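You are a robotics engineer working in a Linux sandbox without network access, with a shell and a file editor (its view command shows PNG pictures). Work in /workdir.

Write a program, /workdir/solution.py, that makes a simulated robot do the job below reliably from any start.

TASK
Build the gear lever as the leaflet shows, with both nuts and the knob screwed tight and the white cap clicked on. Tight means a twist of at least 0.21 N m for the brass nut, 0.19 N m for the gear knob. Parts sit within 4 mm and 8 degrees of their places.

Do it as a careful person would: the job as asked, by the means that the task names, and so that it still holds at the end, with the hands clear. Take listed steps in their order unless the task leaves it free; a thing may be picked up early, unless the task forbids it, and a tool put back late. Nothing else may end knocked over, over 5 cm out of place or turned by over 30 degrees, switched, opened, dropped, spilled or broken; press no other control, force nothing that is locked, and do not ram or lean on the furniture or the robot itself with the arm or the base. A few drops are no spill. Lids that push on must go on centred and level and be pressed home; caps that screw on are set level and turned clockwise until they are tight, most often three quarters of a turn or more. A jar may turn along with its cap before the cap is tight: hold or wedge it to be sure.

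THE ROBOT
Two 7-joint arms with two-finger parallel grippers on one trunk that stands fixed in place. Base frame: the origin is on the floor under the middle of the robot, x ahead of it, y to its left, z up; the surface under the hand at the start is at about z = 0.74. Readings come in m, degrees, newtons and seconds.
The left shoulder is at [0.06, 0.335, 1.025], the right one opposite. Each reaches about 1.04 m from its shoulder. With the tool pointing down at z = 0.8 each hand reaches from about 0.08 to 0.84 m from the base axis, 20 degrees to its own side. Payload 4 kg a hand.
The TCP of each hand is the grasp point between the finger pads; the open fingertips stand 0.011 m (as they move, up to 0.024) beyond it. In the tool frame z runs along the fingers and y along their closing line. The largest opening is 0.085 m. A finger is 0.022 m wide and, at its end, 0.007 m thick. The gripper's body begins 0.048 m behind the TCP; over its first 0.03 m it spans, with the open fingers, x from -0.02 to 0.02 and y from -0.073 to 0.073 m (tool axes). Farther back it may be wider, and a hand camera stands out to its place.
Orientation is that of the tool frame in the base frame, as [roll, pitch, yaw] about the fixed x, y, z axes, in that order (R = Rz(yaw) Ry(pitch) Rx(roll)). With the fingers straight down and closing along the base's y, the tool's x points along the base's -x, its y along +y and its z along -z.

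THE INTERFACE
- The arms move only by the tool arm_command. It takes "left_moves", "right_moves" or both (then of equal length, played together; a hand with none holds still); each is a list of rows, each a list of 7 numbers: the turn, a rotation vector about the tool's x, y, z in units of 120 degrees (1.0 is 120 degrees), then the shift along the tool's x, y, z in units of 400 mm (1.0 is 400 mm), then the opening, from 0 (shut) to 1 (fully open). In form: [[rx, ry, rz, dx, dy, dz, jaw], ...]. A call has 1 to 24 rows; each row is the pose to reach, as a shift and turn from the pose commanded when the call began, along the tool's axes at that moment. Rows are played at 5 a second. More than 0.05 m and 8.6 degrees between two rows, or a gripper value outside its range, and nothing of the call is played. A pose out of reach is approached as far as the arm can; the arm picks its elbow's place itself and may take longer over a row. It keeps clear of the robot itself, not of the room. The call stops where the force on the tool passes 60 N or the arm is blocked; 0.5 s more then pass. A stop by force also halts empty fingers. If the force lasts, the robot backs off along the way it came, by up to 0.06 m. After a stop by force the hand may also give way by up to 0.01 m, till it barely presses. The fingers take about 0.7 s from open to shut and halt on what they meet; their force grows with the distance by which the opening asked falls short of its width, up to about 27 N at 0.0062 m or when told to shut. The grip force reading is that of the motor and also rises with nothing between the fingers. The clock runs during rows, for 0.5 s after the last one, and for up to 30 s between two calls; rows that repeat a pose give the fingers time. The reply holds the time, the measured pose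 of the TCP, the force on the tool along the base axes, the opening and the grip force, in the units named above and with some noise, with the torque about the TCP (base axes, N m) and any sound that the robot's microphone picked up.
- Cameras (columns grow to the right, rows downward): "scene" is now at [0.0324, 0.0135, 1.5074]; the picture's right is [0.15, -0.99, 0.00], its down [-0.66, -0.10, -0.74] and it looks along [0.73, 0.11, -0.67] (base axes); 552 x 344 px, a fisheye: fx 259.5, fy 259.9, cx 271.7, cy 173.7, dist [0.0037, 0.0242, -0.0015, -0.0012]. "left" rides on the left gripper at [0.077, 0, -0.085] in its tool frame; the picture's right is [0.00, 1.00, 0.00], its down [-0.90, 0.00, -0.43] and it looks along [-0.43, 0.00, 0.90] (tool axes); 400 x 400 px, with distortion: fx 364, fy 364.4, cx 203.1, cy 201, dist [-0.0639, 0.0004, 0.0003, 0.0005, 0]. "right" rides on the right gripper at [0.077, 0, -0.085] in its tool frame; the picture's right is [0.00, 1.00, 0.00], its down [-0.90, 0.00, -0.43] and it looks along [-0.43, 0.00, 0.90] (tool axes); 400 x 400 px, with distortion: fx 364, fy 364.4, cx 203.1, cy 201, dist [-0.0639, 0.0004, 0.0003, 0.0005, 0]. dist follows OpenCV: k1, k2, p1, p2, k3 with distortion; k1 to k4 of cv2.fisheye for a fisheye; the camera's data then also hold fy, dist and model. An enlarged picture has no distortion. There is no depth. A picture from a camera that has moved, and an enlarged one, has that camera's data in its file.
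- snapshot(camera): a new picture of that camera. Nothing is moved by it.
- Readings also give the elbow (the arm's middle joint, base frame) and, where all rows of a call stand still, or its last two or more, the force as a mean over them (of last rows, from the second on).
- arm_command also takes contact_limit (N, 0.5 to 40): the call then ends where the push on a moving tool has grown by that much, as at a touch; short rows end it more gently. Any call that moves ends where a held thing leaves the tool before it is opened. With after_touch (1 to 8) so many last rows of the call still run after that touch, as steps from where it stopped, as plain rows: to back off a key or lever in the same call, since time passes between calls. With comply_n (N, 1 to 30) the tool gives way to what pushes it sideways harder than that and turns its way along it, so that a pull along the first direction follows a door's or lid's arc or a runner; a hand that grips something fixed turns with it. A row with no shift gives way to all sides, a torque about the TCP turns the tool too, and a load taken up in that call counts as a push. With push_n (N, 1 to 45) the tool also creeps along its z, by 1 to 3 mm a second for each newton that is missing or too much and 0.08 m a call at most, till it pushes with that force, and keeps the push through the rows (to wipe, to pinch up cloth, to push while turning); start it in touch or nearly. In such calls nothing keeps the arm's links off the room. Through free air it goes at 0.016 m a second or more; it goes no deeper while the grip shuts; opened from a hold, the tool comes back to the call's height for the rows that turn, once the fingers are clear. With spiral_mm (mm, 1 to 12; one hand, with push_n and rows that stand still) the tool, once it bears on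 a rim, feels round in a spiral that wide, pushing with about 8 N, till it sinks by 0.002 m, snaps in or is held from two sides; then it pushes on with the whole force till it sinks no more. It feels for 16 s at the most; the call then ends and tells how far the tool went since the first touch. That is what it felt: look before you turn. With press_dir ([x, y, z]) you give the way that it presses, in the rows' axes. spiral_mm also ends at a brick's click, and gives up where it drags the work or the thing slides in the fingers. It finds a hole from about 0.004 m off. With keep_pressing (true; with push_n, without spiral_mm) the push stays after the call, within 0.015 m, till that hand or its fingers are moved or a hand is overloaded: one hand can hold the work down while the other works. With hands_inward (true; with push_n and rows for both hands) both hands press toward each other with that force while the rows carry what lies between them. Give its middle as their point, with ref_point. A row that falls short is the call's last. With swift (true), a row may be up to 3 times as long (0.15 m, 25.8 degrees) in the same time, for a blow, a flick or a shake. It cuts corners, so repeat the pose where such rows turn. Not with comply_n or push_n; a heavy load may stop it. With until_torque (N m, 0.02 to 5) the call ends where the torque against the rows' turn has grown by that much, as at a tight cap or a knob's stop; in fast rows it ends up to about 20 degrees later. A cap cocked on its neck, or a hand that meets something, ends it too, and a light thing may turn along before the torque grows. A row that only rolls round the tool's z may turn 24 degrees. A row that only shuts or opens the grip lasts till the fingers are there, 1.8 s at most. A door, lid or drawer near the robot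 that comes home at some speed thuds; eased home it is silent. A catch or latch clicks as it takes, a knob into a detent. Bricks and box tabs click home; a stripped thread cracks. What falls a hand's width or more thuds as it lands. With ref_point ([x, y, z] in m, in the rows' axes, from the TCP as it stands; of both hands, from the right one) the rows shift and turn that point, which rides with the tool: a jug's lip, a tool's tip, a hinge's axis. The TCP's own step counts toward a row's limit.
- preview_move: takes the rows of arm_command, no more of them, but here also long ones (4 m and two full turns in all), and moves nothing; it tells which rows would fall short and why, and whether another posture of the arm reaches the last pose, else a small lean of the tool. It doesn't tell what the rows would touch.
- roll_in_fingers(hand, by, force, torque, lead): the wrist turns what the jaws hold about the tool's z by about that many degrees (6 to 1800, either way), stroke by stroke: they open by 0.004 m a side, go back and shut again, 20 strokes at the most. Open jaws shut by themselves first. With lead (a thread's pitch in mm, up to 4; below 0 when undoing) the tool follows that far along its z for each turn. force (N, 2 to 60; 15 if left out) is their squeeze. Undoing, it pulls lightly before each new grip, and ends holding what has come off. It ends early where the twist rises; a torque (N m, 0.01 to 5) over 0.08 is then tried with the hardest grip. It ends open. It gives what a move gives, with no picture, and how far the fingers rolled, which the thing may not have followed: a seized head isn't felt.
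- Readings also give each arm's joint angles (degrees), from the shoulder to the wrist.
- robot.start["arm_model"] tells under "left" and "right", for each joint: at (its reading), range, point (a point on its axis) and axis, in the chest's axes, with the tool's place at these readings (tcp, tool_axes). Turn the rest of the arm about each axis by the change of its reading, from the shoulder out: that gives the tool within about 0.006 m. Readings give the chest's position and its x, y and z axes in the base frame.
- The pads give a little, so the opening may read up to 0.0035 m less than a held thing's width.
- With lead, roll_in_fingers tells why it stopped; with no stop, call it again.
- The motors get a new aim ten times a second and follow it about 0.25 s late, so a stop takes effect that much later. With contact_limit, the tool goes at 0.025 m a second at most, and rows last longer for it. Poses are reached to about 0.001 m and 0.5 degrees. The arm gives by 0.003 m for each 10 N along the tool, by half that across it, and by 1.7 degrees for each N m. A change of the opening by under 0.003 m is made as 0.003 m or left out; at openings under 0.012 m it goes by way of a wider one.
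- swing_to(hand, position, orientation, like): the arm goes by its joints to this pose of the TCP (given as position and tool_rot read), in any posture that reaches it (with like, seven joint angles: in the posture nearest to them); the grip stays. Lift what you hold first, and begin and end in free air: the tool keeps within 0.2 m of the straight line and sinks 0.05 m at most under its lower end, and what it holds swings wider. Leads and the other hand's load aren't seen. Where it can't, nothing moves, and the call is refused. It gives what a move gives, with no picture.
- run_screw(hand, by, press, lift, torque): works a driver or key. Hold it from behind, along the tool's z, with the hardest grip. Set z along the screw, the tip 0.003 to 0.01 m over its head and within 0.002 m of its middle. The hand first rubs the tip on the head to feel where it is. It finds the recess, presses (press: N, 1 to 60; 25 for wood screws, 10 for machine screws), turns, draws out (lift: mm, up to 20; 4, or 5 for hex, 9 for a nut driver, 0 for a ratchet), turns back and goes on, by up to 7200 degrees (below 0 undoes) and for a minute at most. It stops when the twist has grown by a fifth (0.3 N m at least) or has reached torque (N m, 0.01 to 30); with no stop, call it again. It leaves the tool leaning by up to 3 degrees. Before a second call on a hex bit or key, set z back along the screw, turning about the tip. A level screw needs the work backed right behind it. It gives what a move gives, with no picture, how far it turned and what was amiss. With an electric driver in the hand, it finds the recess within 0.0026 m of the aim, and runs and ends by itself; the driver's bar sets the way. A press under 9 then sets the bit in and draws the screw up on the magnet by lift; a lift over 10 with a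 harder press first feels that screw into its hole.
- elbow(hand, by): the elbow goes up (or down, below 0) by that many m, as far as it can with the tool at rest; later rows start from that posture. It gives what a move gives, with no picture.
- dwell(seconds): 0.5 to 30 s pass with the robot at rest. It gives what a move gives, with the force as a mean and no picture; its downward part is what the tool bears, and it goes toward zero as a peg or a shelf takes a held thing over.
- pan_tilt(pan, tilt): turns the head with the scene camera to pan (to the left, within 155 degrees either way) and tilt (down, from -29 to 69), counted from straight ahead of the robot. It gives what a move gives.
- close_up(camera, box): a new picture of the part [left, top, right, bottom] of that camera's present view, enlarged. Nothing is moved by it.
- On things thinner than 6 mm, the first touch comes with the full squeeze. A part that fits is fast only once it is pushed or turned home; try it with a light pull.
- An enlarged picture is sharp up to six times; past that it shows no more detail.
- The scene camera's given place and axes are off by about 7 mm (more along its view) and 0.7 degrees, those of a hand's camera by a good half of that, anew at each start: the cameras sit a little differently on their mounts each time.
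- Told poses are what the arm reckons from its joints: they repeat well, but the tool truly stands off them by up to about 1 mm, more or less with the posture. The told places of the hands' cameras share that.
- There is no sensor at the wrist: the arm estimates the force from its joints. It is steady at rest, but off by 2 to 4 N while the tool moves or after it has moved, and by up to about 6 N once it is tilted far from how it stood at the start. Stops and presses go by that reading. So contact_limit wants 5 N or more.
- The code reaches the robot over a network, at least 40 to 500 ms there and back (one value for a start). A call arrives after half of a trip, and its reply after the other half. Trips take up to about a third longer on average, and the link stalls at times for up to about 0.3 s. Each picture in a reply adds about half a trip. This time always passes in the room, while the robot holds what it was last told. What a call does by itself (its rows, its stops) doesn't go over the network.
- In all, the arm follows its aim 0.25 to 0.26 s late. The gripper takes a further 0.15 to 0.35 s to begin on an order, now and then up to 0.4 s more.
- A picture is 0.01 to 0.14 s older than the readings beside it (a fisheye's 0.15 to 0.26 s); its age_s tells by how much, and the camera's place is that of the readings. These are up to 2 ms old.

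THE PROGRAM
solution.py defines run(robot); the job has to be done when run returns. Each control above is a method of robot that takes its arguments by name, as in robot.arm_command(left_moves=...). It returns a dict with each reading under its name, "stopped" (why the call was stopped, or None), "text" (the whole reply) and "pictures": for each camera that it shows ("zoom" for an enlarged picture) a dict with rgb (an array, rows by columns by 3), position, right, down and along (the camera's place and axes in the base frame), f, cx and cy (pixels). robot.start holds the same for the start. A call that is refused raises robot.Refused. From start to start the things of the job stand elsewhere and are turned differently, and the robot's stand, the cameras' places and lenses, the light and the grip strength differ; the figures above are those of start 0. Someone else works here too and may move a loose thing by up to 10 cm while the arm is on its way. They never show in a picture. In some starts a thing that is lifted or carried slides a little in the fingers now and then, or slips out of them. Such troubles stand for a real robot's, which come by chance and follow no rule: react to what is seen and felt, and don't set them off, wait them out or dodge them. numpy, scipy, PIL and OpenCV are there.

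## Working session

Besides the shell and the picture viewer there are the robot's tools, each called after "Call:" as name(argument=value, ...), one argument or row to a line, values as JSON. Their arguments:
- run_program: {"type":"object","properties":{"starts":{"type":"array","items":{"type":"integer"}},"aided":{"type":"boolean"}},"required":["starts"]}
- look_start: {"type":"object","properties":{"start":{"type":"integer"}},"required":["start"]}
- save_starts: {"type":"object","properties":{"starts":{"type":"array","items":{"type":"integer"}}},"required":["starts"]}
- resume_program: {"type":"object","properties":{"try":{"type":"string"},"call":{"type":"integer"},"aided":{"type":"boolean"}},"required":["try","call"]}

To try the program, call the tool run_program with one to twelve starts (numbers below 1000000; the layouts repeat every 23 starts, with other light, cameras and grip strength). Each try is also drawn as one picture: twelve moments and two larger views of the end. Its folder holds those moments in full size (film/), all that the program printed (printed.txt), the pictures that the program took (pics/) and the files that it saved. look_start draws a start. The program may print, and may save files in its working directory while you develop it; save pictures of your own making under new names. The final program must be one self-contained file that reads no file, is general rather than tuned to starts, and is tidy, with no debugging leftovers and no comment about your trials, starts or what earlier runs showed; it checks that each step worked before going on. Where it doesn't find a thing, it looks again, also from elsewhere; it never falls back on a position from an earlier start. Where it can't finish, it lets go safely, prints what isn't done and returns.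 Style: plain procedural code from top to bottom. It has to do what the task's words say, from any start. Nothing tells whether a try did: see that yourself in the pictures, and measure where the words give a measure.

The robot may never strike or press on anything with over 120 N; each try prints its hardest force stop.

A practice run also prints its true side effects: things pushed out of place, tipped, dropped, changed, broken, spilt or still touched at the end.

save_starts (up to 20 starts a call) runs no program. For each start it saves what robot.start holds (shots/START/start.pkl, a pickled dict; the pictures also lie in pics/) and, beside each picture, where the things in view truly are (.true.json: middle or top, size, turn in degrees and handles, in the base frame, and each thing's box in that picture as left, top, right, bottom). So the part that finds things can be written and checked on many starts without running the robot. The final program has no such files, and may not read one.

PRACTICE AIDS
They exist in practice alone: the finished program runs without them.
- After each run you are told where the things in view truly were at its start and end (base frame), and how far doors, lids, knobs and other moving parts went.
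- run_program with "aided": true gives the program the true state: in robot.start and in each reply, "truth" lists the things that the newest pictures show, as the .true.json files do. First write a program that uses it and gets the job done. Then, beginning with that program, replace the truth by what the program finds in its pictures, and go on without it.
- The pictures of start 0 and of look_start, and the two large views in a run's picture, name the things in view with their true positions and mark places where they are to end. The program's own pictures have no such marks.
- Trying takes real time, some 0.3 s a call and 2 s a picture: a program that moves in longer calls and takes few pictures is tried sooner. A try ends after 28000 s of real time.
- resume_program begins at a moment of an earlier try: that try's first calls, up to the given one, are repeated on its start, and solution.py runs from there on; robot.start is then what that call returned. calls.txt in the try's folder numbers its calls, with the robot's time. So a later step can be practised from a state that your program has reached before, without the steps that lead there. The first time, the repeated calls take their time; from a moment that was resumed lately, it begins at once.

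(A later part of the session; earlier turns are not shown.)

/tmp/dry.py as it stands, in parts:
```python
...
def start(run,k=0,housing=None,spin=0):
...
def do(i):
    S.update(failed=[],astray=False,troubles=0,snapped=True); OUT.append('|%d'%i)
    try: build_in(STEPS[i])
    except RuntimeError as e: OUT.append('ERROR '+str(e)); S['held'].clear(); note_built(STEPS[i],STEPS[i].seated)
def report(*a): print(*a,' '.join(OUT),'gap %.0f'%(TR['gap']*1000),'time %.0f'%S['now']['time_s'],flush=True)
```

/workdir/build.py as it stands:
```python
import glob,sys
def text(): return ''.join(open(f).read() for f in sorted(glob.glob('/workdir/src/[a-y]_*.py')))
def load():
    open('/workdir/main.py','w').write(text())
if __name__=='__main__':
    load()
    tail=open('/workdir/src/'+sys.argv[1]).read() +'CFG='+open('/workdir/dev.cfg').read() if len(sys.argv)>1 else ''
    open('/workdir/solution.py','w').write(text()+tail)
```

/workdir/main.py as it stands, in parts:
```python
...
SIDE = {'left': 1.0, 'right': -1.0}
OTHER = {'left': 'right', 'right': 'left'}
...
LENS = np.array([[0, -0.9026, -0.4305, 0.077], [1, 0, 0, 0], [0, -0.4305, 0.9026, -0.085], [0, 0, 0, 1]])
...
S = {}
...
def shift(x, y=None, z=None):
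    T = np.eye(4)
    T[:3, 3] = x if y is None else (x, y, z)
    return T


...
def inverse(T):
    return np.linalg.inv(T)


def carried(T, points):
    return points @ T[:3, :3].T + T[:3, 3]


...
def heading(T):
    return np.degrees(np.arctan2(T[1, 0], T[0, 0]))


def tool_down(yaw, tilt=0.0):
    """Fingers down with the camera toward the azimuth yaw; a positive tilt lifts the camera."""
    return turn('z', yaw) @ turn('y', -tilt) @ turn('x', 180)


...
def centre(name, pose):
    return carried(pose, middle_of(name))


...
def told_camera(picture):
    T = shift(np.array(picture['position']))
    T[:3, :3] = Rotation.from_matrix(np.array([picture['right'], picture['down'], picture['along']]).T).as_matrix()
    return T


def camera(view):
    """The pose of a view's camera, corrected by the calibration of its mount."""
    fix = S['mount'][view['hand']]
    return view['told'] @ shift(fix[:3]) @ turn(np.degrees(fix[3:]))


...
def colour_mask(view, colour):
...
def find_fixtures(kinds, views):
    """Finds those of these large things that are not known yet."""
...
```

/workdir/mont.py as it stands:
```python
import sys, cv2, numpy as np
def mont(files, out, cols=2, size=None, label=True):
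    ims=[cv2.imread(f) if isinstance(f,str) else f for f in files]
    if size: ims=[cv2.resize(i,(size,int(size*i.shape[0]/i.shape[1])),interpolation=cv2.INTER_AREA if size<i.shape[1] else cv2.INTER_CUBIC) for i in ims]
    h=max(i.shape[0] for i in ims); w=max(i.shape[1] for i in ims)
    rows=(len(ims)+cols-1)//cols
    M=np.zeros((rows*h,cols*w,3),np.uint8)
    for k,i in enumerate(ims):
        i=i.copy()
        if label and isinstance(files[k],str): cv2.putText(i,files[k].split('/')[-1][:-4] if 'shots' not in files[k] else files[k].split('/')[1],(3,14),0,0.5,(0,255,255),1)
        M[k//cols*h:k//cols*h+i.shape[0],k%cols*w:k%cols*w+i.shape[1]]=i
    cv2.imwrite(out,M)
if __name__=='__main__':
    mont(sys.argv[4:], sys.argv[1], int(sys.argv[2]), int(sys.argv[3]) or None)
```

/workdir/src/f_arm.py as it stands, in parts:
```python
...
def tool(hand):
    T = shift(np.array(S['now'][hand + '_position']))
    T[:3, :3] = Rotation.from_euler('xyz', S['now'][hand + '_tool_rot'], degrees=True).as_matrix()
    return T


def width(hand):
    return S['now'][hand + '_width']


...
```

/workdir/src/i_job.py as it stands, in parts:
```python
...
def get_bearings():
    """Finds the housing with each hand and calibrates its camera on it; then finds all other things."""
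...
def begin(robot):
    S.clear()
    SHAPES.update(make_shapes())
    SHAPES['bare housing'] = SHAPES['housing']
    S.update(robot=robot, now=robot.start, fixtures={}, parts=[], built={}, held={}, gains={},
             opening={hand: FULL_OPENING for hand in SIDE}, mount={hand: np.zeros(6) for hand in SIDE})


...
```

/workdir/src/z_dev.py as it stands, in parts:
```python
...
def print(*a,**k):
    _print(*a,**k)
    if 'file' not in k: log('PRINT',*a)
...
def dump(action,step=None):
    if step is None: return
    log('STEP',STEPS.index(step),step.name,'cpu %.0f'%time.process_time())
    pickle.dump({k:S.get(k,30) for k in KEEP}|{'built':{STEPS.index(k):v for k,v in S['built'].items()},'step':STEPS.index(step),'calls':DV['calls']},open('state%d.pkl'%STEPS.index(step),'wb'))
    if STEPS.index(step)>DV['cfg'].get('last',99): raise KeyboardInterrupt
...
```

View /workdir/runs/030_start52/film.png

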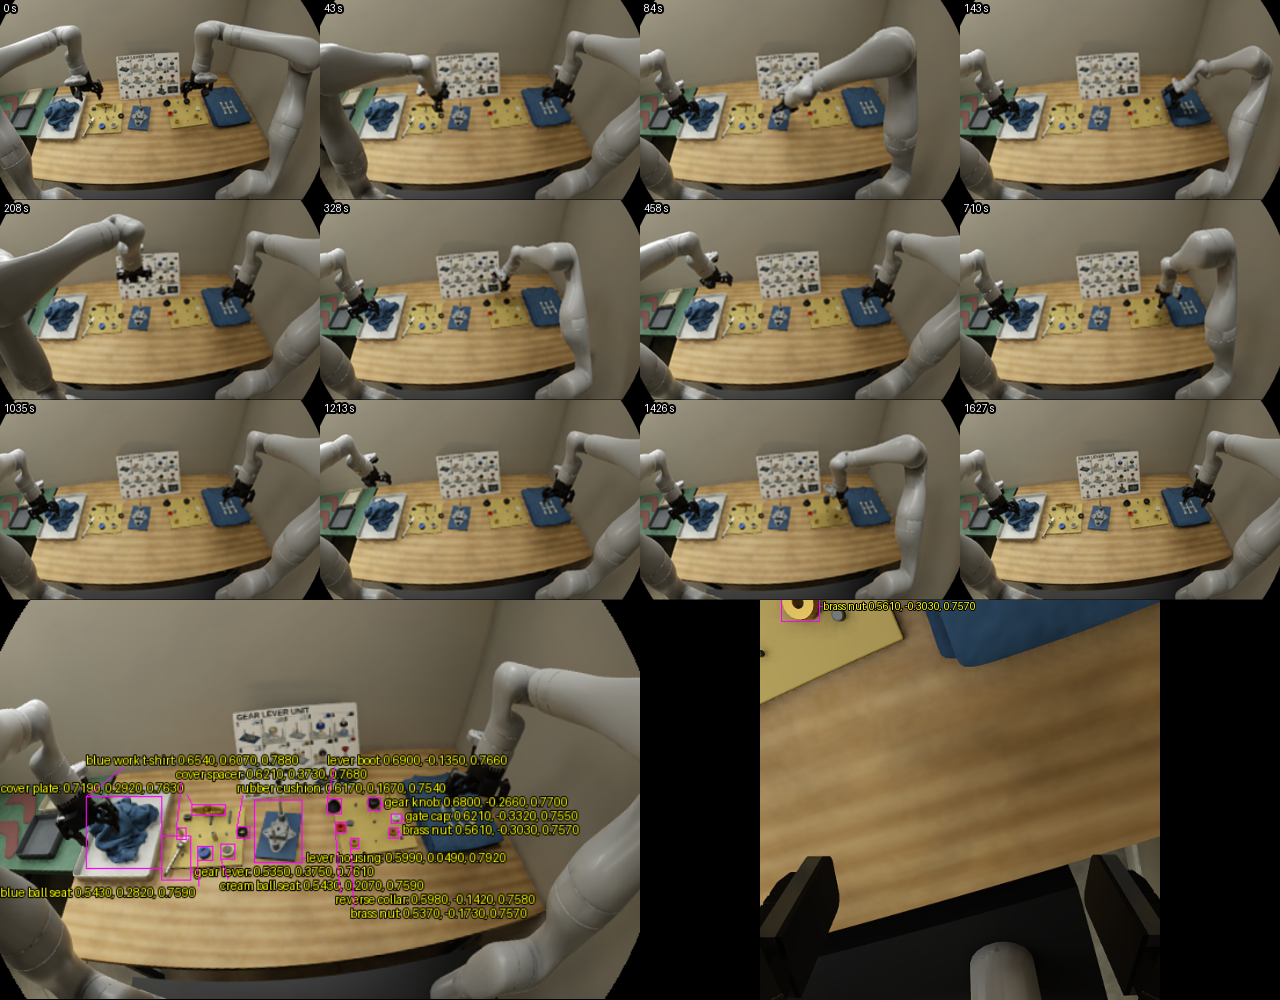

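View /workdir/runs/030_start51/film.png

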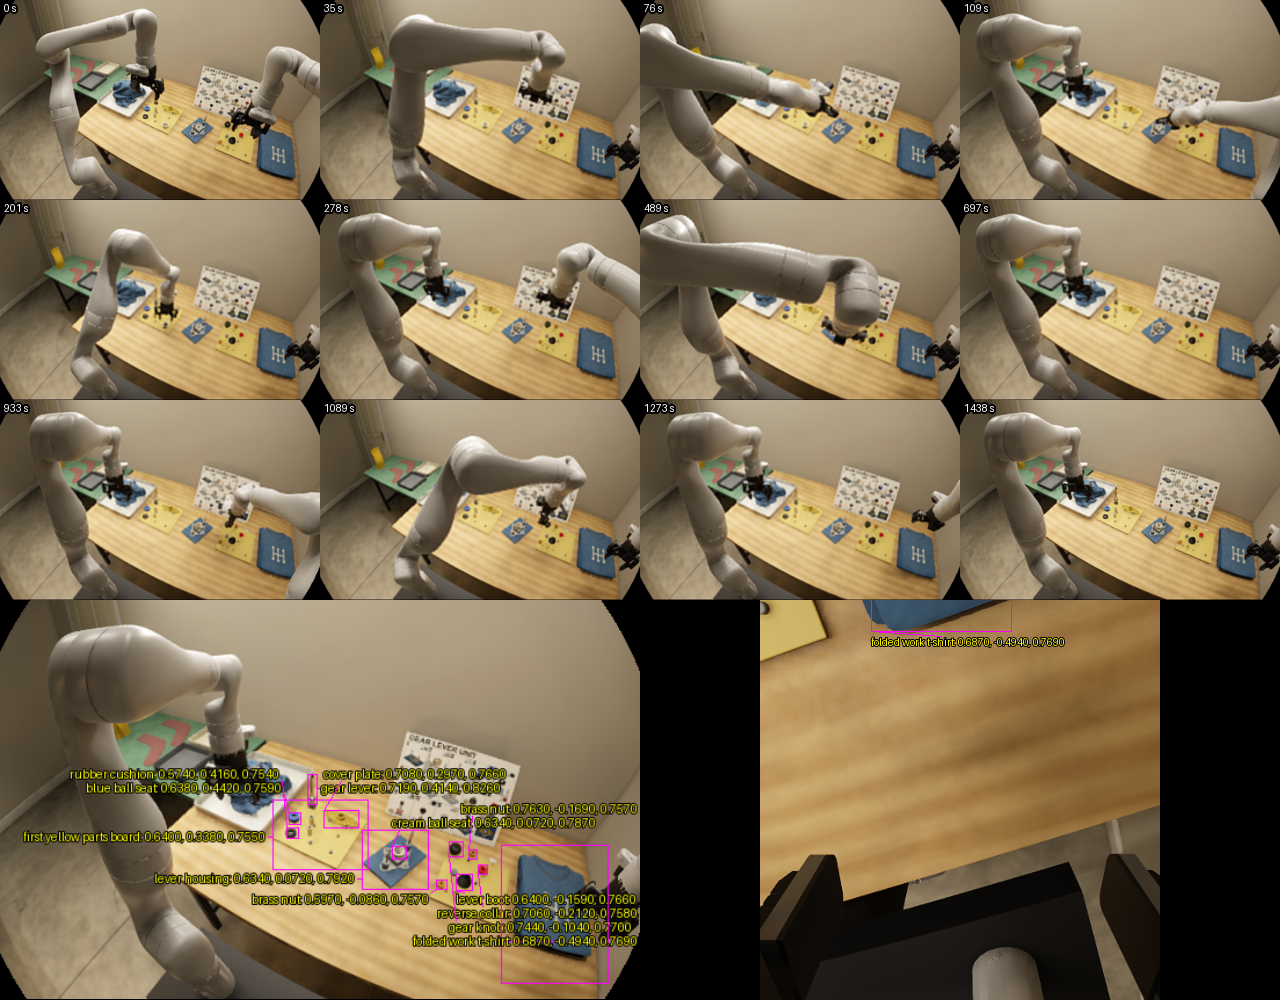

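```bash
cd /workdir; cat src/d_search.py; cat runs/030_start52/pics/010_zoom.json; grep -n -A8 "def told_camera\|def camera\|def colour_gains" src/c_vision.py
```

```text
# ---------------------------------------------------------------- finding things

# The colour of each thing, and the share of it that shows this colour at least. Steel mirrors the rest.
COLOURS = {'housing': ('blue', 0.3), 'first board': ('yellow', 0.5), 'second board': ('yellow', 0.5),
           'tray': ('pale', 0.3), 'shirts': ('blue', 0.7), 'leaflet': ('pale', 0.5),
           'blue seat': ('blue', 0.7), 'collar': ('red', 0.7), 'boot': ('black', 0.8), 'knob': ('black', 0.7),
           'cushion': ('black', 0.7), 'cap': ('pale', 0.7), 'cream seat': ('pale', 0.4), 'lever': ('steel', 0.3),
           'plate': ('warm', 0.5), 'nut': ('warm', 0.7), 'spacer': ('steel', 0.2), 'spring': ('warm', 0.6)}
FIXTURES = ('housing', 'first board', 'second board', 'tray', 'shirts', 'leaflet')
SUPPORTS = FIXTURES[:3]
# Parts whose spin about their axis matters, and parts that go in either way up.
KEYED = ('lever', 'plate')
TWO_WAY = ('cushion', 'spacer', 'spring')


def colour_gains(views):
    """The channel gains that undo a camera's colour cast, from the boards: the yellowest large area."""
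    pixels = np.concatenate([cv2.blur(view['rgb'], (8, 8))[::8, ::8].reshape(-1, 3) for view in views]) + 1.0
    ratios = pixels / pixels[:, 1:2]
    ratios = ratios[(ratios[:, 2] < 0.8) & (pixels[:, 1] > 50)]
    if len(ratios) < 100:
        return np.ones(3)
    warmth = np.log(ratios[:, 0] * ratios[:, 2])
    return np.array([1.11, 1.0, 0.6]) / np.median(ratios[np.abs(warmth - np.percentile(warmth, 8)) < 0.04], 0)


def colour_mask(view, colour):
    if 'colours' not in view:
        r, g, b = np.moveaxis(np.log(cv2.blur(view['rgb'], (3, 3)) * np.float32(S['gains'][view['hand']]) + 12), 2, 0)
        red, blue, light = r - g, b - g, g - np.percentile(g[::4, ::4], 70)
        grey = (np.abs(red) < 0.15) & (blue > -0.24) & (blue < 0.15)
        view['colours'] = {'yellow': (np.abs(red - 0.1) < 0.06) & (np.abs(blue + 0.46) < 0.07), 'blue': blue - red > 0.28,
                           'red': (red > 0.45) & (blue > -0.25), 'black': grey & (light < -0.55), 'steel': grey,
                           'pale': grey & (light > -1.0), 'warm': (blue < -0.2) & (red < 0.55)}
    return view['colours'][colour]


def flesh(name):
    """Some points spread through a thing, where its colour is to be seen."""
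    if ('flesh', name) not in S:
        solids = SHAPES[name][:1]
        skin = skin_of(solids)
        points = np.random.default_rng(0).uniform(skin.min(0), skin.max(0), (2000, 3))
        S['flesh', name] = points[depth(solids, points) < -0.0003][:40]
    return S['flesh', name]


def colour_share(colour, points, views):
    """How many of these points have the colour in the views, as a share of those that show clear of large things."""
    seen = [np.zeros(0)]
    for view in views:
        pixels = project(view, points)
        column, row = pixels[in_picture(view, pixels) & ~behind_grippers(view, points)].astype(int).T
        mark = explained(view)[row, column]
        seen.append((colour_mask(view, colour)[row, column] & (mark == 0))[mark != 1])
    seen = np.concatenate(seen)
    return seen.sum() / max(len(seen), 5)


def colour_match(name, pose, views):
    """From 0 to 1: how far a thing at this pose has its colour in the views; a large one, just up to its outline."""
    colour, share = COLOURS[name]
    if name not in FIXTURES:
        return min(1.0, colour_share(colour, carried(pose, flesh(name)), views) / share)
    edges = SHAPES[name][0]['edges']
    point, _, _, outward = np.moveaxis(edges[edges[:, 2, 2] > 0.5], 1, 0)
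    inside, outside = (colour_share(colour, carried(pose, point + way * outward), views) for way in (-0.012, 0.02))
    return max(0.0, inside - outside)


def silhouette(view, colour):
    """A view that shows only the large areas of one colour."""
    mask = cv2.morphologyEx(cv2.medianBlur(colour_mask(view, colour) * np.uint8(60), 7), cv2.MORPH_OPEN, np.ones((15, 15)))
    return {key: view[key] for key in ('hand', 'f', 'centre', 'told', 'grippers', 'distance')} | {'rgb': np.dstack([mask] * 3)}


def edge_maps(view, slack):
    """The picture in cells of slack (m): how strong an edge runs near each cell, for eight directions."""
    if ('maps', slack) not in view:
        gx, gy = gradients(view)
        xx, yy, xy = (gx * gx).sum(2), (gy * gy).sum(2), (gx * gy).sum(2)
        strength, angle = (xx + yy) / (xx + yy + 0.03 ** 2), np.arctan2(2 * xy, xx - yy)
        strength *= explained(view) == 0
        cell = max(1, round(0.6 * slack * view['f'] / view['distance']))
        brush = np.ones((2 * cell + 1,) * 2, np.uint8)
        maps = np.array([cv2.dilate(strength * np.maximum(0, np.cos(angle - k * np.pi / 4)), brush)[cell // 2::cell, cell // 2::cell]
                         for k in range(8)])
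        maps = np.maximum(maps - 0.6 * np.sort(maps, 0)[2], np.float32(0.25) * (explained(view)[cell // 2::cell, cell // 2::cell] == 1))
        view['maps', slack] = cell, np.pad(maps, ((0, 0), (1, 1), (1, 1)))
    return view['maps', slack]


def templates(name, attitudes, sight):
    """For each attitude, 64 contour points and their directions as seen along sight."""
    is_round = name not in FIXTURES and name != 'plate'
    points, runs = [], []
    for T in attitudes:
        x, y, z = sight @ T[:3, :3]
        polar = round(np.degrees(np.arccos(np.clip(z, -1, 1))) / 6) * 6 if is_round else 180 * int(z < 0)
        if (name, polar) not in S:
            eye = turn('y', polar)[:3, 2] * (0.35 if is_round else 3.0) + middle_of(name)
            point, run, rim = contours(SHAPES[name] if name == 'plate' else SHAPES[name][:1], eye)
            weight = np.cumsum(0.3 + 0.7 * rim)
            chosen = np.searchsorted(weight, (np.arange(64) + 0.5) / 64 * weight[-1])
            S[name, polar] = point[chosen], run[chosen]
        c, s = unit(np.array([x + 1e-9, y])) if is_round else (1, 0)
        axes = T[:3, :3] @ [[c, -s, 0], [s, c, 0], [0, 0, 1]]
        points.append(S[name, polar][0] @ axes.T + T[:3, 3])
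        runs.append(S[name, polar][1] @ axes.T)
    return np.array(points), np.array(runs)


def match(name, attitudes, spots, views, slack):
    """How well the thing's contours meet edges, for each of some neighbouring spots and each attitude."""
    total, count = np.zeros((len(spots), len(attitudes)), np.float32), np.full((len(spots), 1), 20)
    middle = spots.mean(0)
    for view in views:
        eye = camera(view)
        shown = (in_picture(view, project(view, spots)) & ~behind_grippers(view, spots)) | (name in FIXTURES)
        if not shown.any():
            continue
        points, runs = templates(name, attitudes, unit(eye[:3, 3] - middle))
        normal = np.cross(runs, points + middle - eye[:3, 3]) @ eye[:3, :3]
        cell, maps = edge_maps(view, slack)
        height, width = maps.shape[1:]
        layer = (np.round(np.arctan2(normal[..., 1], normal[..., 0]) * 8 / np.pi).astype(np.int32) % 8) * (height * width)
        offsets = np.moveaxis(points @ eye[:3, :3], 2, 0).astype(np.float32)
        scale, (left, top) = np.float32(view['f'] / cell), np.float32((view['centre'] + 0.5) / cell + 1)
        for i, (x, y, z) in zip(np.flatnonzero(shown), carried(inverse(eye), spots[shown]).astype(np.float32)):
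            zoom = scale / np.maximum(offsets[2] + z, 0.01)
            column = np.clip((offsets[0] + x) * zoom + left, 0, width - 1).astype(np.int32)
            row = np.clip((offsets[1] + y) * zoom + top, 0, height - 1).astype(np.int32)
            total[i] += maps.take(layer + row * width + column).sum(1)
        count[shown] += 64
    return total / (200 if name in FIXTURES else count)


def resting(name, tilts):
    """The attitudes in which a part may lie with these tilts, each over the origin."""
    attitudes = []
    for tilt in tilts:
        steps = 120 if name == 'lever' and tilt else max(1, round(18 * np.sin(np.radians(tilt)) ** 0.6))
        turns = [turn('z', a) @ turn('y', tilt) for a in np.arange(steps) * 360 / steps]
        if name == 'plate':
            turns = [turn('z', a) @ turn(axis, tilt) for a in range(0, 360 if tilt else 180, 5) for axis in ('xy' if tilt else 'x')]
        for T in turns:
            T = T @ shift(-middle_of(name))
            foot = carried(T, skin_of(SHAPES[name])[::3])[:, 2].min()
            lifts = (0.0, 0.008) if tilt == 0 else (-0.002,) if name == 'plate' else (-0.005, 0.001)
            attitudes += [shift(0, 0, lift - foot) @ T for lift in lifts]
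    return attitudes


def likely_spots(name, spots, views):
    """Those spots round which some view shows enough of the thing's colour and of edges."""
    colour, share = COLOURS[name]
    radius = np.linalg.norm(flesh(name)[:, :2], axis=1).mean() + 0.004
    likely = np.zeros(len(spots), bool)
    for view in views:
        size = (int(2 * radius * view['f'] / view['distance']) + 1,) * 2
        edges = (sum((g * g).sum(2) for g in gradients(view)) > 0.03 ** 2) & (explained(view) == 0)
        good = cv2.blur(colour_mask(view, colour) * np.where(explained(view) == 0, 1, np.float32(0.3 * share)), size) > 0.4 * share
        good &= cv2.blur(edges.astype(np.float32), (int(1.3 * size[0]),) * 2) > 0.03
        pixels = project(view, spots + UP * 0.01)
        seen = in_picture(view, pixels)
        seen[seen] = good[pixels[seen, 1].astype(int), pixels[seen, 0].astype(int)]
        seen[seen] = ~behind_grippers(view, spots[seen])
        likely |= seen
    return spots[likely]


def guesses(name, attitudes, spots, views, slack, many):
    """The best distinct poses of a coarse search over spots and attitudes."""
    if len(spots) == 0:
        return []
    tiles = np.unique((spots[:, :2] - spots[:, :2].min(0)) // (40 * slack), axis=0, return_inverse=True)[1].ravel()
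    scores = np.zeros((len(spots), len(attitudes)), np.float32)
    for tile in np.unique(tiles):
        scores[tiles == tile] = match(name, attitudes, spots[tiles == tile], views, slack)
    axes = np.array(attitudes)[:, :3, 0 if name in FIXTURES or name == 'plate' else 2]
    poses = []
    while len(poses) < many and scores.max() > 0.05:
        i, k = np.unravel_index(scores.argmax(), scores.shape)
        poses.append(shift(spots[i]) @ attitudes[k])
        scores[np.ix_(np.linalg.norm(spots - spots[i], axis=1) < 5 * slack, axes @ axes[k] > 0.85)] = 0
    return poses


def find_fixture(names, views):
    """Which of these large things, all of one outline, shows best where nothing is known yet: name, pose, score."""
    name, spots = names[0], grid((0.4, -0.9), (1.0, 0.9), 0.01)
    for other, pose in S['fixtures'].items():
        spots = spots[depth(SHAPES[other][:1], carried(inverse(pose), spots)) > 0.06]
    if name == 'shirts':
        spots = spots[spots[:, 1] < right_wall() + 0.22]
    tilt = turn('x', 60 if name == 'leaflet' else 0)
    yaws = range(0, 180, 4) if name == 'housing' or 'board' in name else range(-110, -69, 4)
    best = None, 0.0
    for source in (views, [silhouette(view, COLOURS[name][0]) for view in views]):
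        for guess in guesses(name, [turn('z', yaw) @ tilt for yaw in yaws], spots, source, 0.007, 5):
            pose, _ = fit(SHAPES[name][:1], guess, source, (30, 30, 0.1, 0.01, 0.01, 10), 10.0, finest=3.0)
            if colour_match(name, pose, views) > 0.2:
                pose, score = fit(SHAPES[name][:None if name == 'housing' else 1], pose, views, (9, 9, 0.1, 0.01, 0.01, 3), 4.0, finest=0.6)
                best = max(best, (pose, score * colour_match(name, pose, views)), key=lambda found: found[1])
    pose, score = best
    if name == 'leaflet' and score:
        # The lines between its pictures can pass for its ends.
        pose = max((pose @ shift(x, 0, 0) for x in np.arange(-0.2, 0.2, 0.005)), key=lambda slid: colour_match(name, slid, views))
    if 'board' in name and score:
        choices = [(other, pose @ turn('z', yaw)) for other in names for yaw in range(0, 360, 90)]
        name, pose = max(choices, key=lambda c: fit(SHAPES[c[0]][1:], c[1], views, (3, 3, 0.1, 0.01, 0.01, 1))[1])
        pose, _ = fit(SHAPES[name], pose, views, (5, 5, 0.1, 0.01, 0.01, 2), 4.0)
    return name, pose, score


def find_fixtures(kinds, views):
    """Finds those of these large things that are not known yet."""
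    for kind in kinds:
        names = [name for name in FIXTURES if kind in name and name not in S['fixtures']]
        name, pose, score = find_fixture(names, views) if names else (None, None, 0.0)
        if score > 0.06:
            S['fixtures'][name] = pose


def sunk(name, pose, things):
    """The share of a part that would lie inside the table or these (name, pose) things; the tray's rim overhangs."""
    points = carried(pose, flesh(name))
    inside = points[:, 2] < TABLE - 0.003
    for other, place in things:
        inside |= depth(SHAPES[other], carried(inverse(place), points)) < (-0.012 if other == 'tray' else -0.0015)
    return inside.mean()


def judged(name, guess, views, reach=2.5):
    """Fits a part from a guess; gives how well it shows and its pose."""
    solids = SHAPES[name][:1] if name == 'lever' else SHAPES[name]
    pose, score = fit(solids, guess, views, (6, 6, 5, 15, 15, 15), reach, pivot=middle_of(name))
    return score * colour_match(name, pose, views) * max(0.0, 1 - 4 * sunk(name, pose, S['fixtures'].items())), pose


def explain(views, name, pose, margin=0.003):
    """Marks the pixels that a known thing accounts for: their edges count for nothing else."""
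    for view in views:
        mask, mark = explained(view), 1 if name in FIXTURES else 2
        width = round(margin * view['f'] / view['distance'])
        for solid in SHAPES[name][:1 if name == 'leaflet' else None]:
            pixels = np.clip(project(view, carried(pose, solid['edges'][:, 0] + solid['at'])), -3000, 3000).astype(np.int32)
            hull = cv2.convexHull(pixels)
            cv2.polylines(mask, [hull], True, mark, 2 * width + 1)
            if name not in SUPPORTS or solid is not SHAPES[name][0]:
                cv2.fillConvexPoly(mask, hull, mark)
        view.pop(('maps', 0.002), None)


def candidates(name, spots, views, many):
    """Poses over these spots at which a part may lie."""
    likely, poses = likely_spots(name, spots, views), []
    if name != 'lever':
        poses += guesses(name, resting(name, (0,)), likely, views, 0.002, many)
    elif 'first board' in S['fixtures']:
        socket = S['fixtures']['first board'] @ shift(-0.08, 0.074, 0.01)
        poses += [socket] * int((np.linalg.norm(spots - socket[:3, 3], axis=1) < 0.02).any())
    tilts = {'lever': (95,), 'plate': (17,), 'spacer': (70, 90), 'spring': (30, 60, 90), 'cushion': (20, 40, 65)}
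    return poses + guesses(name, resting(name, tilts.get(name, (20, 40, 65, 90, 115, 135, 155, 180))), likely, views, 0.002, many)


def free_spots(low, high):
    """Spots of the table, the boards and the housing's base between two corners, but not beyond the tray or the shirts."""
    spots = grid(low, high, 0.003)
    for name, pose in S['fixtures'].items():
        near = depth(SHAPES[name][:2 if name == 'leaflet' else 1], carried(inverse(pose), spots + UP * 0.005)) < 0.002
        spots[near, 2] = TABLE + 0.01
        spots = spots[~near | (name in SUPPORTS)]
        if name in ('tray', 'shirts'):
            spots = spots[(pose[1, 3] - spots[:, 1]) * pose[1, 3] > 0]
    return spots


def find_parts(wanted, spots, views):
    """A list of (name, pose) for those of the wanted parts that show. Small ones are sought in what large ones leave."""
    found = []
    for group in (('blue seat', 'collar', 'plate', 'lever'), ('boot', 'knob', 'cushion', 'cream seat'), ('cap', 'nut'), ('spacer',), ('spring',)):
        offers = [(*judged(name, guess, views), name) for name in group if name in wanted
                  for guess in candidates(name, spots, views, 4 + 4 * wanted.count(name))]
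        for score, pose, name in sorted(offers, key=lambda offer: -offer[0]):
            if score > 0.1 and [other for other, _ in found].count(name) < wanted.count(name) and colour_match(name, pose, views) > 0.6:
                found.append((name, pose))
                explain(views, name, pose, 0.0015)
    return found


def fallen(name, views):
    """The likeliest poses of a part on or against the housing, whose own contours, like other parts, count for nothing."""
    housing, heights = S['fixtures']['housing'], relief()
    for other, pose in S['parts']:
        if other != name:
            explain(views, other, pose, 0.0015)
    for view in views:
        for pixel in project(view, seen_contours(view, SHAPES['housing'], housing, 1)[0]).round().astype(int):
            cv2.circle(explained(view), pixel.tolist(), 2, 1, -1)
    slack, extent = (0.004, 70) if name in KEYED else (0.0025, 14)
    spots = carried(housing, np.concatenate([grid((-0.13, -0.1), (0.13, 0.1), 1.5 * slack, z) for z in np.arange(0, 0.2, 1.5 * slack)]))
    spots = spots[(spots[:, 2] > padded(heights, -extent)[map_cells(spots)]) & (spots[:, 2] < padded(heights, 12)[map_cells(spots)])]
    tilts = {'lever': range(8, 130, 8), 'plate': (0, 17, 35, 53, 71, 89)}.get(name, range(0, 91 if name in TWO_WAY else 181, 22))
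    poses = guesses(name, resting(name, tilts)[::4 if name == 'lever' else 2], spots if name in KEYED else likely_spots(name, spots, views), views, slack, 16)
    offers = sorted((judged(name, pose, views, 1500 * slack) for pose in poses), key=lambda offer: -offer[0])
    return [pose for score, pose in offers[:1] if score > 0.15]
{"position": [0.6806, 0.4194, 1.1897], "right": [-0.0004, -1.0, 0.0005], "down": [-1.0, 0.0004, 0.0015], "along": [-0.0015, -0.0005, -1.0], "f": 663.3, "cx": 387.2, "cy": 383.0, "age_s": 0.081}5:def told_camera(picture):
6-    T = shift(np.array(picture['position']))
7-    T[:3, :3] = Rotation.from_matrix(np.array([picture['right'], picture['down'], picture['along']]).T).as_matrix()
8-    return T
9-
10-
11:def camera(view):
12-    """The pose of a view's camera, corrected by the calibration of its mount."""
13-    fix = S['mount'][view['hand']]
14-    return view['told'] @ shift(fix[:3]) @ turn(np.degrees(fix[3:]))
15-
16-
17-def project(view, points):
18-    local = carried(inverse(camera(view)), points)
19-    return view['centre'] + view['f'] * local[..., :2] / np.maximum(local[..., 2:], 1e-3)
```

View /workdir/runs/030_start45/film.png

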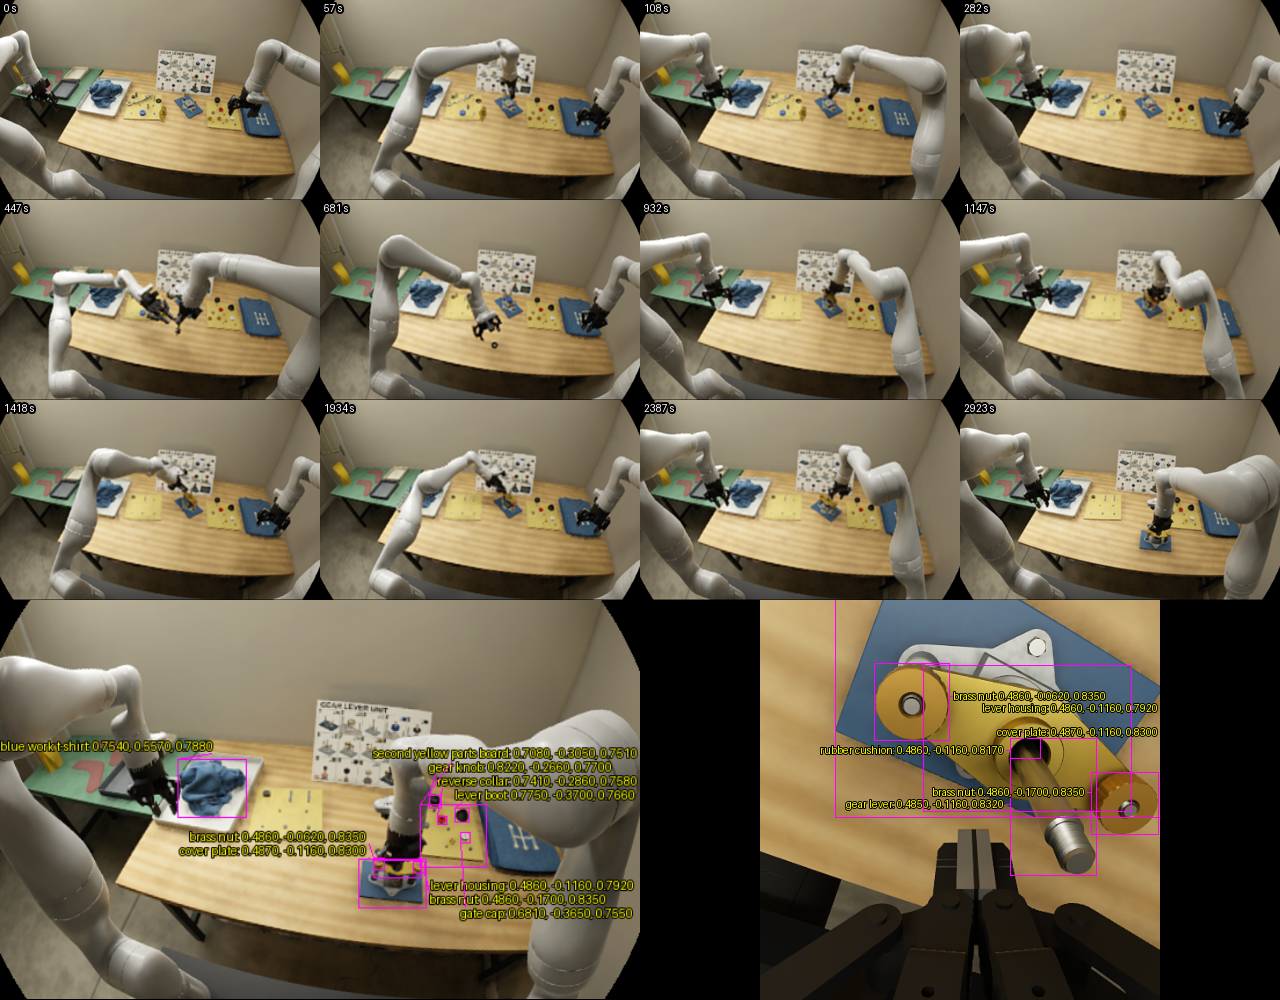

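View /workdir/runs/030_start47/film.png

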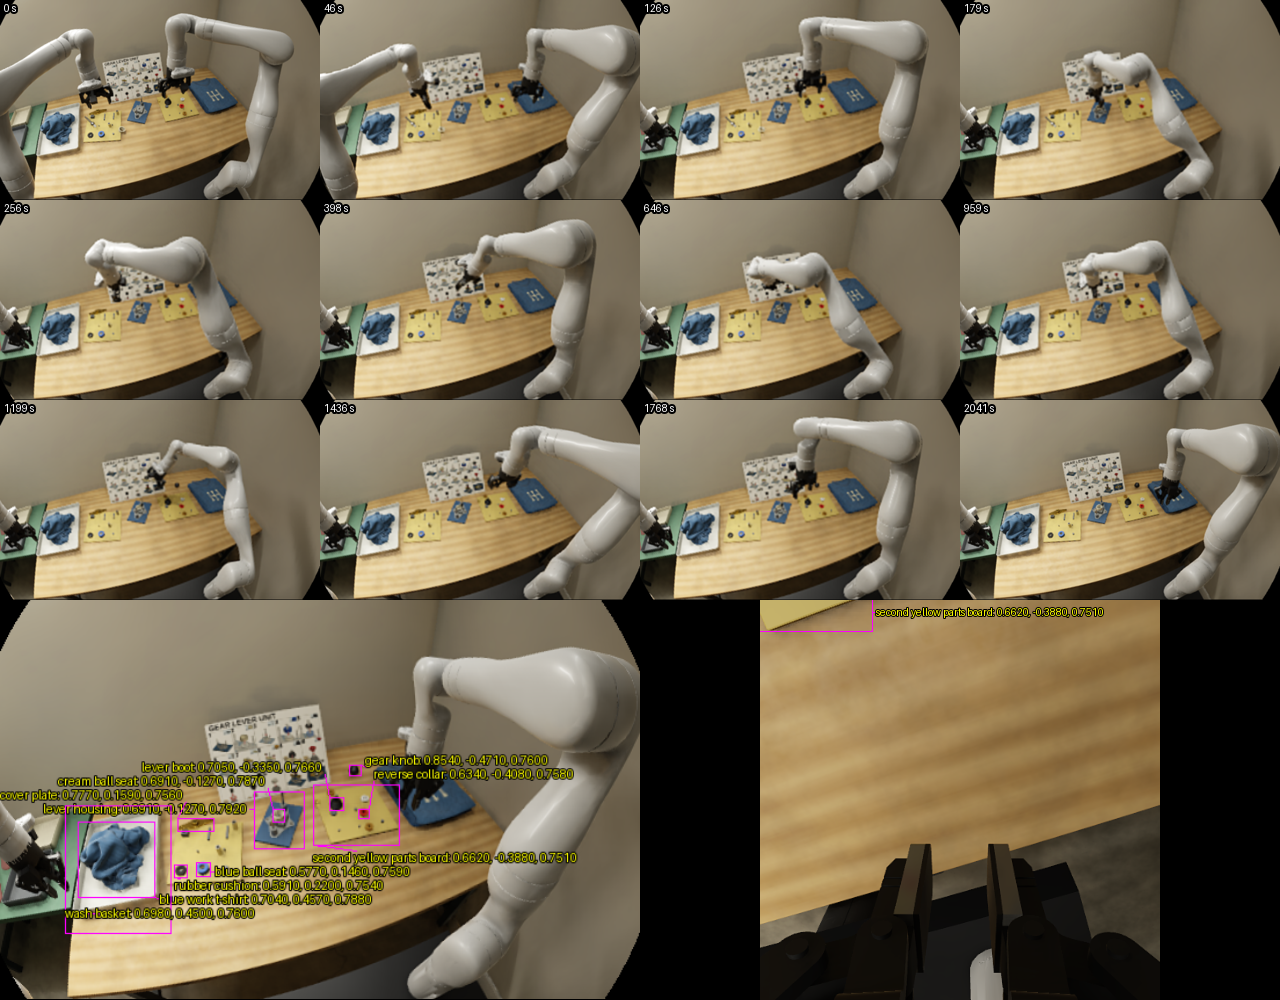

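```bash
cd /workdir; cat > /tmp/rp.py <<'E'
import sys; sys.path.insert(0,'/workdir')
from dbg import *
import json
from PIL import Image
cv2.setNumThreads(1)
P={}
def setpose(h,T):
    S['now'][h+'_position']=T[:3,3].copy(); S['now'][h+'_tool_rot']=Rotation.from_matrix(T[:3,:3]).as_euler('xyz',degrees=True)
def parked(h): return shift(0.42,0.03+0.43*SIDE[h],1.02)@tool_down(20*SIDE[h])
def load(hand,f):
    J=json.load(open(f)); told=told_camera(J); setpose(hand,told@inverse(LENS)); setpose(OTHER[hand],parked(OTHER[hand]))
    return {'hand':hand,'rgb':np.array(Image.open(f[:-5]+'.png').convert('RGB')),'f':J['f'],'centre':np.array([J['cx'],J['cy']]),'told':told,'grippers':[(tool(s),width(s)) for s in SIDE]}
def fzoom(hand,box): return load(hand,P['files'].pop(0))
def flook(hand,target,size):
    v=fzoom(hand,None); return v|{'distance':carried(inverse(camera(v)),target)[2]}
main.zoom=fzoom; main.look=flook; main.travel=lambda *a:None; main.glide=lambda *a:None
def opening(run):
    class R: start={'time_s':0,'left_width':0.085,'right_width':0.085}
    begin(R); S['troubles']=0; P['files']=sorted(glob.glob('/workdir/runs/%s/pics/*_zoom.json'%run),key=lambda f:int(f.split('/')[-1].split('_')[0]))
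    for h in SIDE: setpose(h,parked(h))
def fx(): return {n:((p[:3,3]*1000).round().tolist(),round(heading(p))) for n,p in S['fixtures'].items()}
def parts(): return [(n,(centre(n,p)*1000).round().astype(int).tolist()) for n,p in S['parts']]
E
cat > /tmp/r1.py <<'E'
exec(open('/tmp/rp.py').read())
run=sys.argv[1]; opening(run)
_ff=main.find_fixture
def ff(names,views):
    r=_ff(names,views); print(run,names,r[0],None if r[1] is None else ((r[1][:3,3]*1000).round(),round(heading(r[1]))),'%.3f'%r[2],flush=True); return r
main.find_fixture=ff
def ts(views,wanted):
    pickle.dump(dict(views=[{k:v[k] for k in ('hand','rgb','f','centre','told','grippers','distance')} for v in views],mount=S['mount'],gains=S['gains'],fixtures=S['fixtures']),open('/tmp/%s.pkl'%run,'wb'))
    print(S['gains'],S['mount'],flush=True)
    cv2.imwrite('/tmp/%s.png'%run,np.vstack([np.hstack([cv2.resize(v['rgb'][...,::-1],(380,380)) for v in views[:4]]),np.hstack([cv2.resize(np.uint8(np.dstack([colour_mask(v,c) for c in('blue','pale','yellow')])*255),(380,380)) for v in views[:4]]),np.hstack([cv2.resize(v['rgb'][...,::-1],(380,380)) for v in views[4:]])]))
    if len(sys.argv)<3: find_fixtures(['housing','board','board','tray','leaflet','shirts'],views)
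main.take_stock=ts
get_bearings()
E
(python3 /tmp/r1.py 030_start52 > /tmp/o1.txt 2>&1 & python3 /tmp/r1.py 030_start51 > /tmp/o2.txt 2>&1; wait); cat /tmp/o1.txt /tmp/o2.txt
```

```text
030_start52 ['housing'] housing (array([598.,  51., 740.]), 168) 0.418
{'left': array([0.94756098, 1.        , 1.13513514]), 'right': array([0.95142857, 1.        , 1.21034483])} {'left': array([ 0.00232876,  0.00088421,  0.00419036,  0.00339956, -0.00233235,
       -0.00414921]), 'right': array([ 0.00014204,  0.00242735, -0.00357415, -0.00198768,  0.00534546,
        0.00519534])}
030_start52 ['first board', 'second board'] second board (array([ 614., -250.,  740.]), -89) 0.369
030_start52 ['first board'] first board (array([614., 283., 740.]), -90) 0.311
030_start52 ['tray'] tray (array([959.,  30., 740.]), -89) 0.231
030_start52 ['leaflet'] leaflet None 0.000
030_start52 ['shirts'] shirts (array([ 622., -545.,  740.]), -91) 0.358
030_start51 ['housing'] housing (array([636.,  72., 740.]), 156) 0.525
{'left': array([1.03344828, 1.        , 1.02941176]), 'right': array([0.98157498, 1.        , 1.11875   ])} {'left': array([-0.00243565, -0.00030018, -0.00208353, -0.00448207,  0.00550299,
       -0.00402048]), 'right': array([-0.0024025 ,  0.00360822,  0.00250497,  0.0020691 ,  0.0003591 ,
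        0.00326093])}
030_start51 ['first board', 'second board'] second board (array([ 654., -195.,  740.]), -94) 0.423
030_start51 ['first board'] first board (array([639., 336., 740.]), 87) 0.423
030_start51 ['tray'] tray (array([699., 650., 740.]), -90) 0.432
030_start51 ['leaflet'] leaflet (array([834., -43., 740.]), -87) 0.501
030_start51 ['shirts'] shirts (array([ 680., -497.,  740.]), -91) 0.295
```

```bash
cd /workdir; (python3 /tmp/r1.py 030_start45 x > /tmp/o1.txt 2>&1 &
cat > /tmp/r2.py <<'E'
exec(open('/tmp/dry.py').read())
_f=follow
def follow(h,poses):
    if h in S['held']:
        n,g=S['held'][h]; c=np.array([centre(n,p@g) for p in poses]); print(h,n,len(poses),'minx %.2f maxz %.2f'%(c[:,0].min(),c[:,2].max()),(c[::4]*100).round().astype(int).tolist())
    _f(h,poses)
start('025_start24',0,None,60); do(0); do(1); report()
E
python3 /tmp/r2.py 2>/dev/null | cut -c1-250; wait); cat /tmp/o1.txt; python3 - <<'E'
L=[l.split() for l in open('/workdir/runs/030_start45/calls.txt')]
prev=None
z=[(int(l[0]),float(l[1])) for l in L if l[3]=='close_up']
print([x for x in z if 1300<x[1]<2350])
E
sed -n 95,125p runs/030_start47/calls.txt | tr '\n' ';'; cat runs/030_start47/printed.txt | head -3; ls runs/030_start47/film
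```

```text
right cream seat 4 minx 0.83 maxz 0.80 [[83, -33, 77]]
right cream seat 40 minx 0.42 maxz 1.16 [[82, -33, 84], [78, -33, 98], [74, -33, 112], [65, -30, 110], [53, -26, 104], [46, -19, 102], [43, -11, 104], [42, -4, 109], [44, 0, 116], [44, 0, 103]]
left cream seat 11 minx 0.47 maxz 0.96 [[47, -2, 96], [60, -8, 96], [66, -11, 89]]
left cream seat 3 minx 0.68 maxz 0.86 [[68, -12, 86]]
left cream seat 5 minx 0.69 maxz 0.85 [[69, -13, 85], [69, -13, 79]]
left cream seat 2 minx 0.69 maxz 0.79 [[69, -13, 79]]
left lever 4 minx 0.70 maxz 0.81 [[70, 22, 78]]
left lever 39 minx 0.43 maxz 0.97 [[70, 22, 84], [68, 21, 93], [61, 18, 90], [56, 15, 88], [52, 12, 88], [48, 9, 88], [45, 6, 90], [43, 3, 92], [43, 1, 94], [44, 0, 96]]
right lever 10 minx 0.47 maxz 0.96 [[47, -2, 96], [61, -11, 96], [67, -16, 90]]
right lever 3 minx 0.68 maxz 0.90 [[68, -14, 90]]
right lever 2 minx 0.69 maxz 0.88 [[69, -13, 88]]
right lever 6 minx 0.69 maxz 0.90 [[69, -13, 90], [69, -16, 90]]
right lever 3 minx 0.69 maxz 0.90 [[69, -14, 90]]
right lever 2 minx 0.69 maxz 0.88 [[69, -13, 88]]
right lever 2 minx 0.69 maxz 0.88 [[69, -13, 88]]
right lever 10 minx 0.69 maxz 0.87 [[69, -13, 87], [69, -13, 85], [69, -13, 84]]
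|0 TAKE-r90 s1000 NEAR29 TAKE-l15 s5 |1 TAKE-l105 s1000 TAKE-r0 s1 s1 gap 199 time 151
030_start45 ['housing'] housing (array([755., -66., 740.]), 38) 0.594
{'left': array([0.99145631, 1.        , 1.04210526]), 'right': array([0.98433962, 1.        , 1.12987013])} {'left': array([-0.00381782,  0.00248977, -0.00231002, -0.00304804, -0.00221349,
       -0.0066355 ]), 'right': array([-0.00358168,  0.00446776, -0.01224835,  0.00080977,  0.0002213 ,
        0.0013969 ])}
[(604, 1322.5), (606, 1325.8), (608, 1329.0), (611, 1334.4), (613, 1341.6), (621, 1354.6), (627, 1367.2), (629, 1371.1), (631, 1375.0), (636, 1394.5), (644, 1407.6), (646, 1412.1), (647, 1413.0), (657, 1428.1), (659, 1435.3), (1021, 2140.7), (1025, 2152.5), (1028, 2158.6), (1031, 2167.0), (1035, 2179.2), (1037, 2183.3), (1040, 2191.8), (1042, 2199.8), (1045, 2205.7), (1047, 2210.8), (1049, 2216.5), (1051, 2234.8), (1053, 2238.8), (1055, 2243.3), (1059, 2257.7), (1061, 2261.7), (1064, 2267.3), (1067, 2282.2), (1075, 2295.8), (1082, 2312.6), (1085, 2319.1), (1088, 2327.6), (1090, 2335.5), (1093, 2341.3), (1095, 2346.2)]
95 177.9 s arm_command;96 179.2 s arm_command;97 179.3 s close_up;98 183.6 s arm_command;99 186.4 s arm_command;100 186.6 s close_up;101 188.8 s arm_command;102 189.0 s close_up;103 191.5 s arm_command;104 193.4 s elbow;105 193.6 s close_up;106 203.1 s arm_command;107 206.2 s arm_command;108 208.1 s elbow;109 208.3 s close_up;110 208.5 s close_up;111 209.7 s arm_command;112 211.8 s arm_command;113 213.3 s arm_command;114 214.8 s arm_command;115 215.0 s close_up;116 215.2 s close_up;117 221.6 s arm_command;118 222.5 s arm_command;119 223.8 s arm_command;120 226.8 s arm_command;121 231.6 s arm_command;122 231.8 s close_up;123 236.1 s arm_command;124 236.3 s close_up;125 241.6 s arm_command;Trouble: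 the left hand was stopped: stopped in row 24 (left hand): the held thing left the tool; the commanded pose is now the measured one.
Trouble: the lever is not to be found.
Trouble: the fingers missed the lever.
00_0s.png
01_46s.png
02_126s.png
03_179s.png
04_256s.png
05_398s.png
06_646s.png
07_959s.png
08_1199s.png
09_1436s.png
10_1768s.png
11_2041s.png
```

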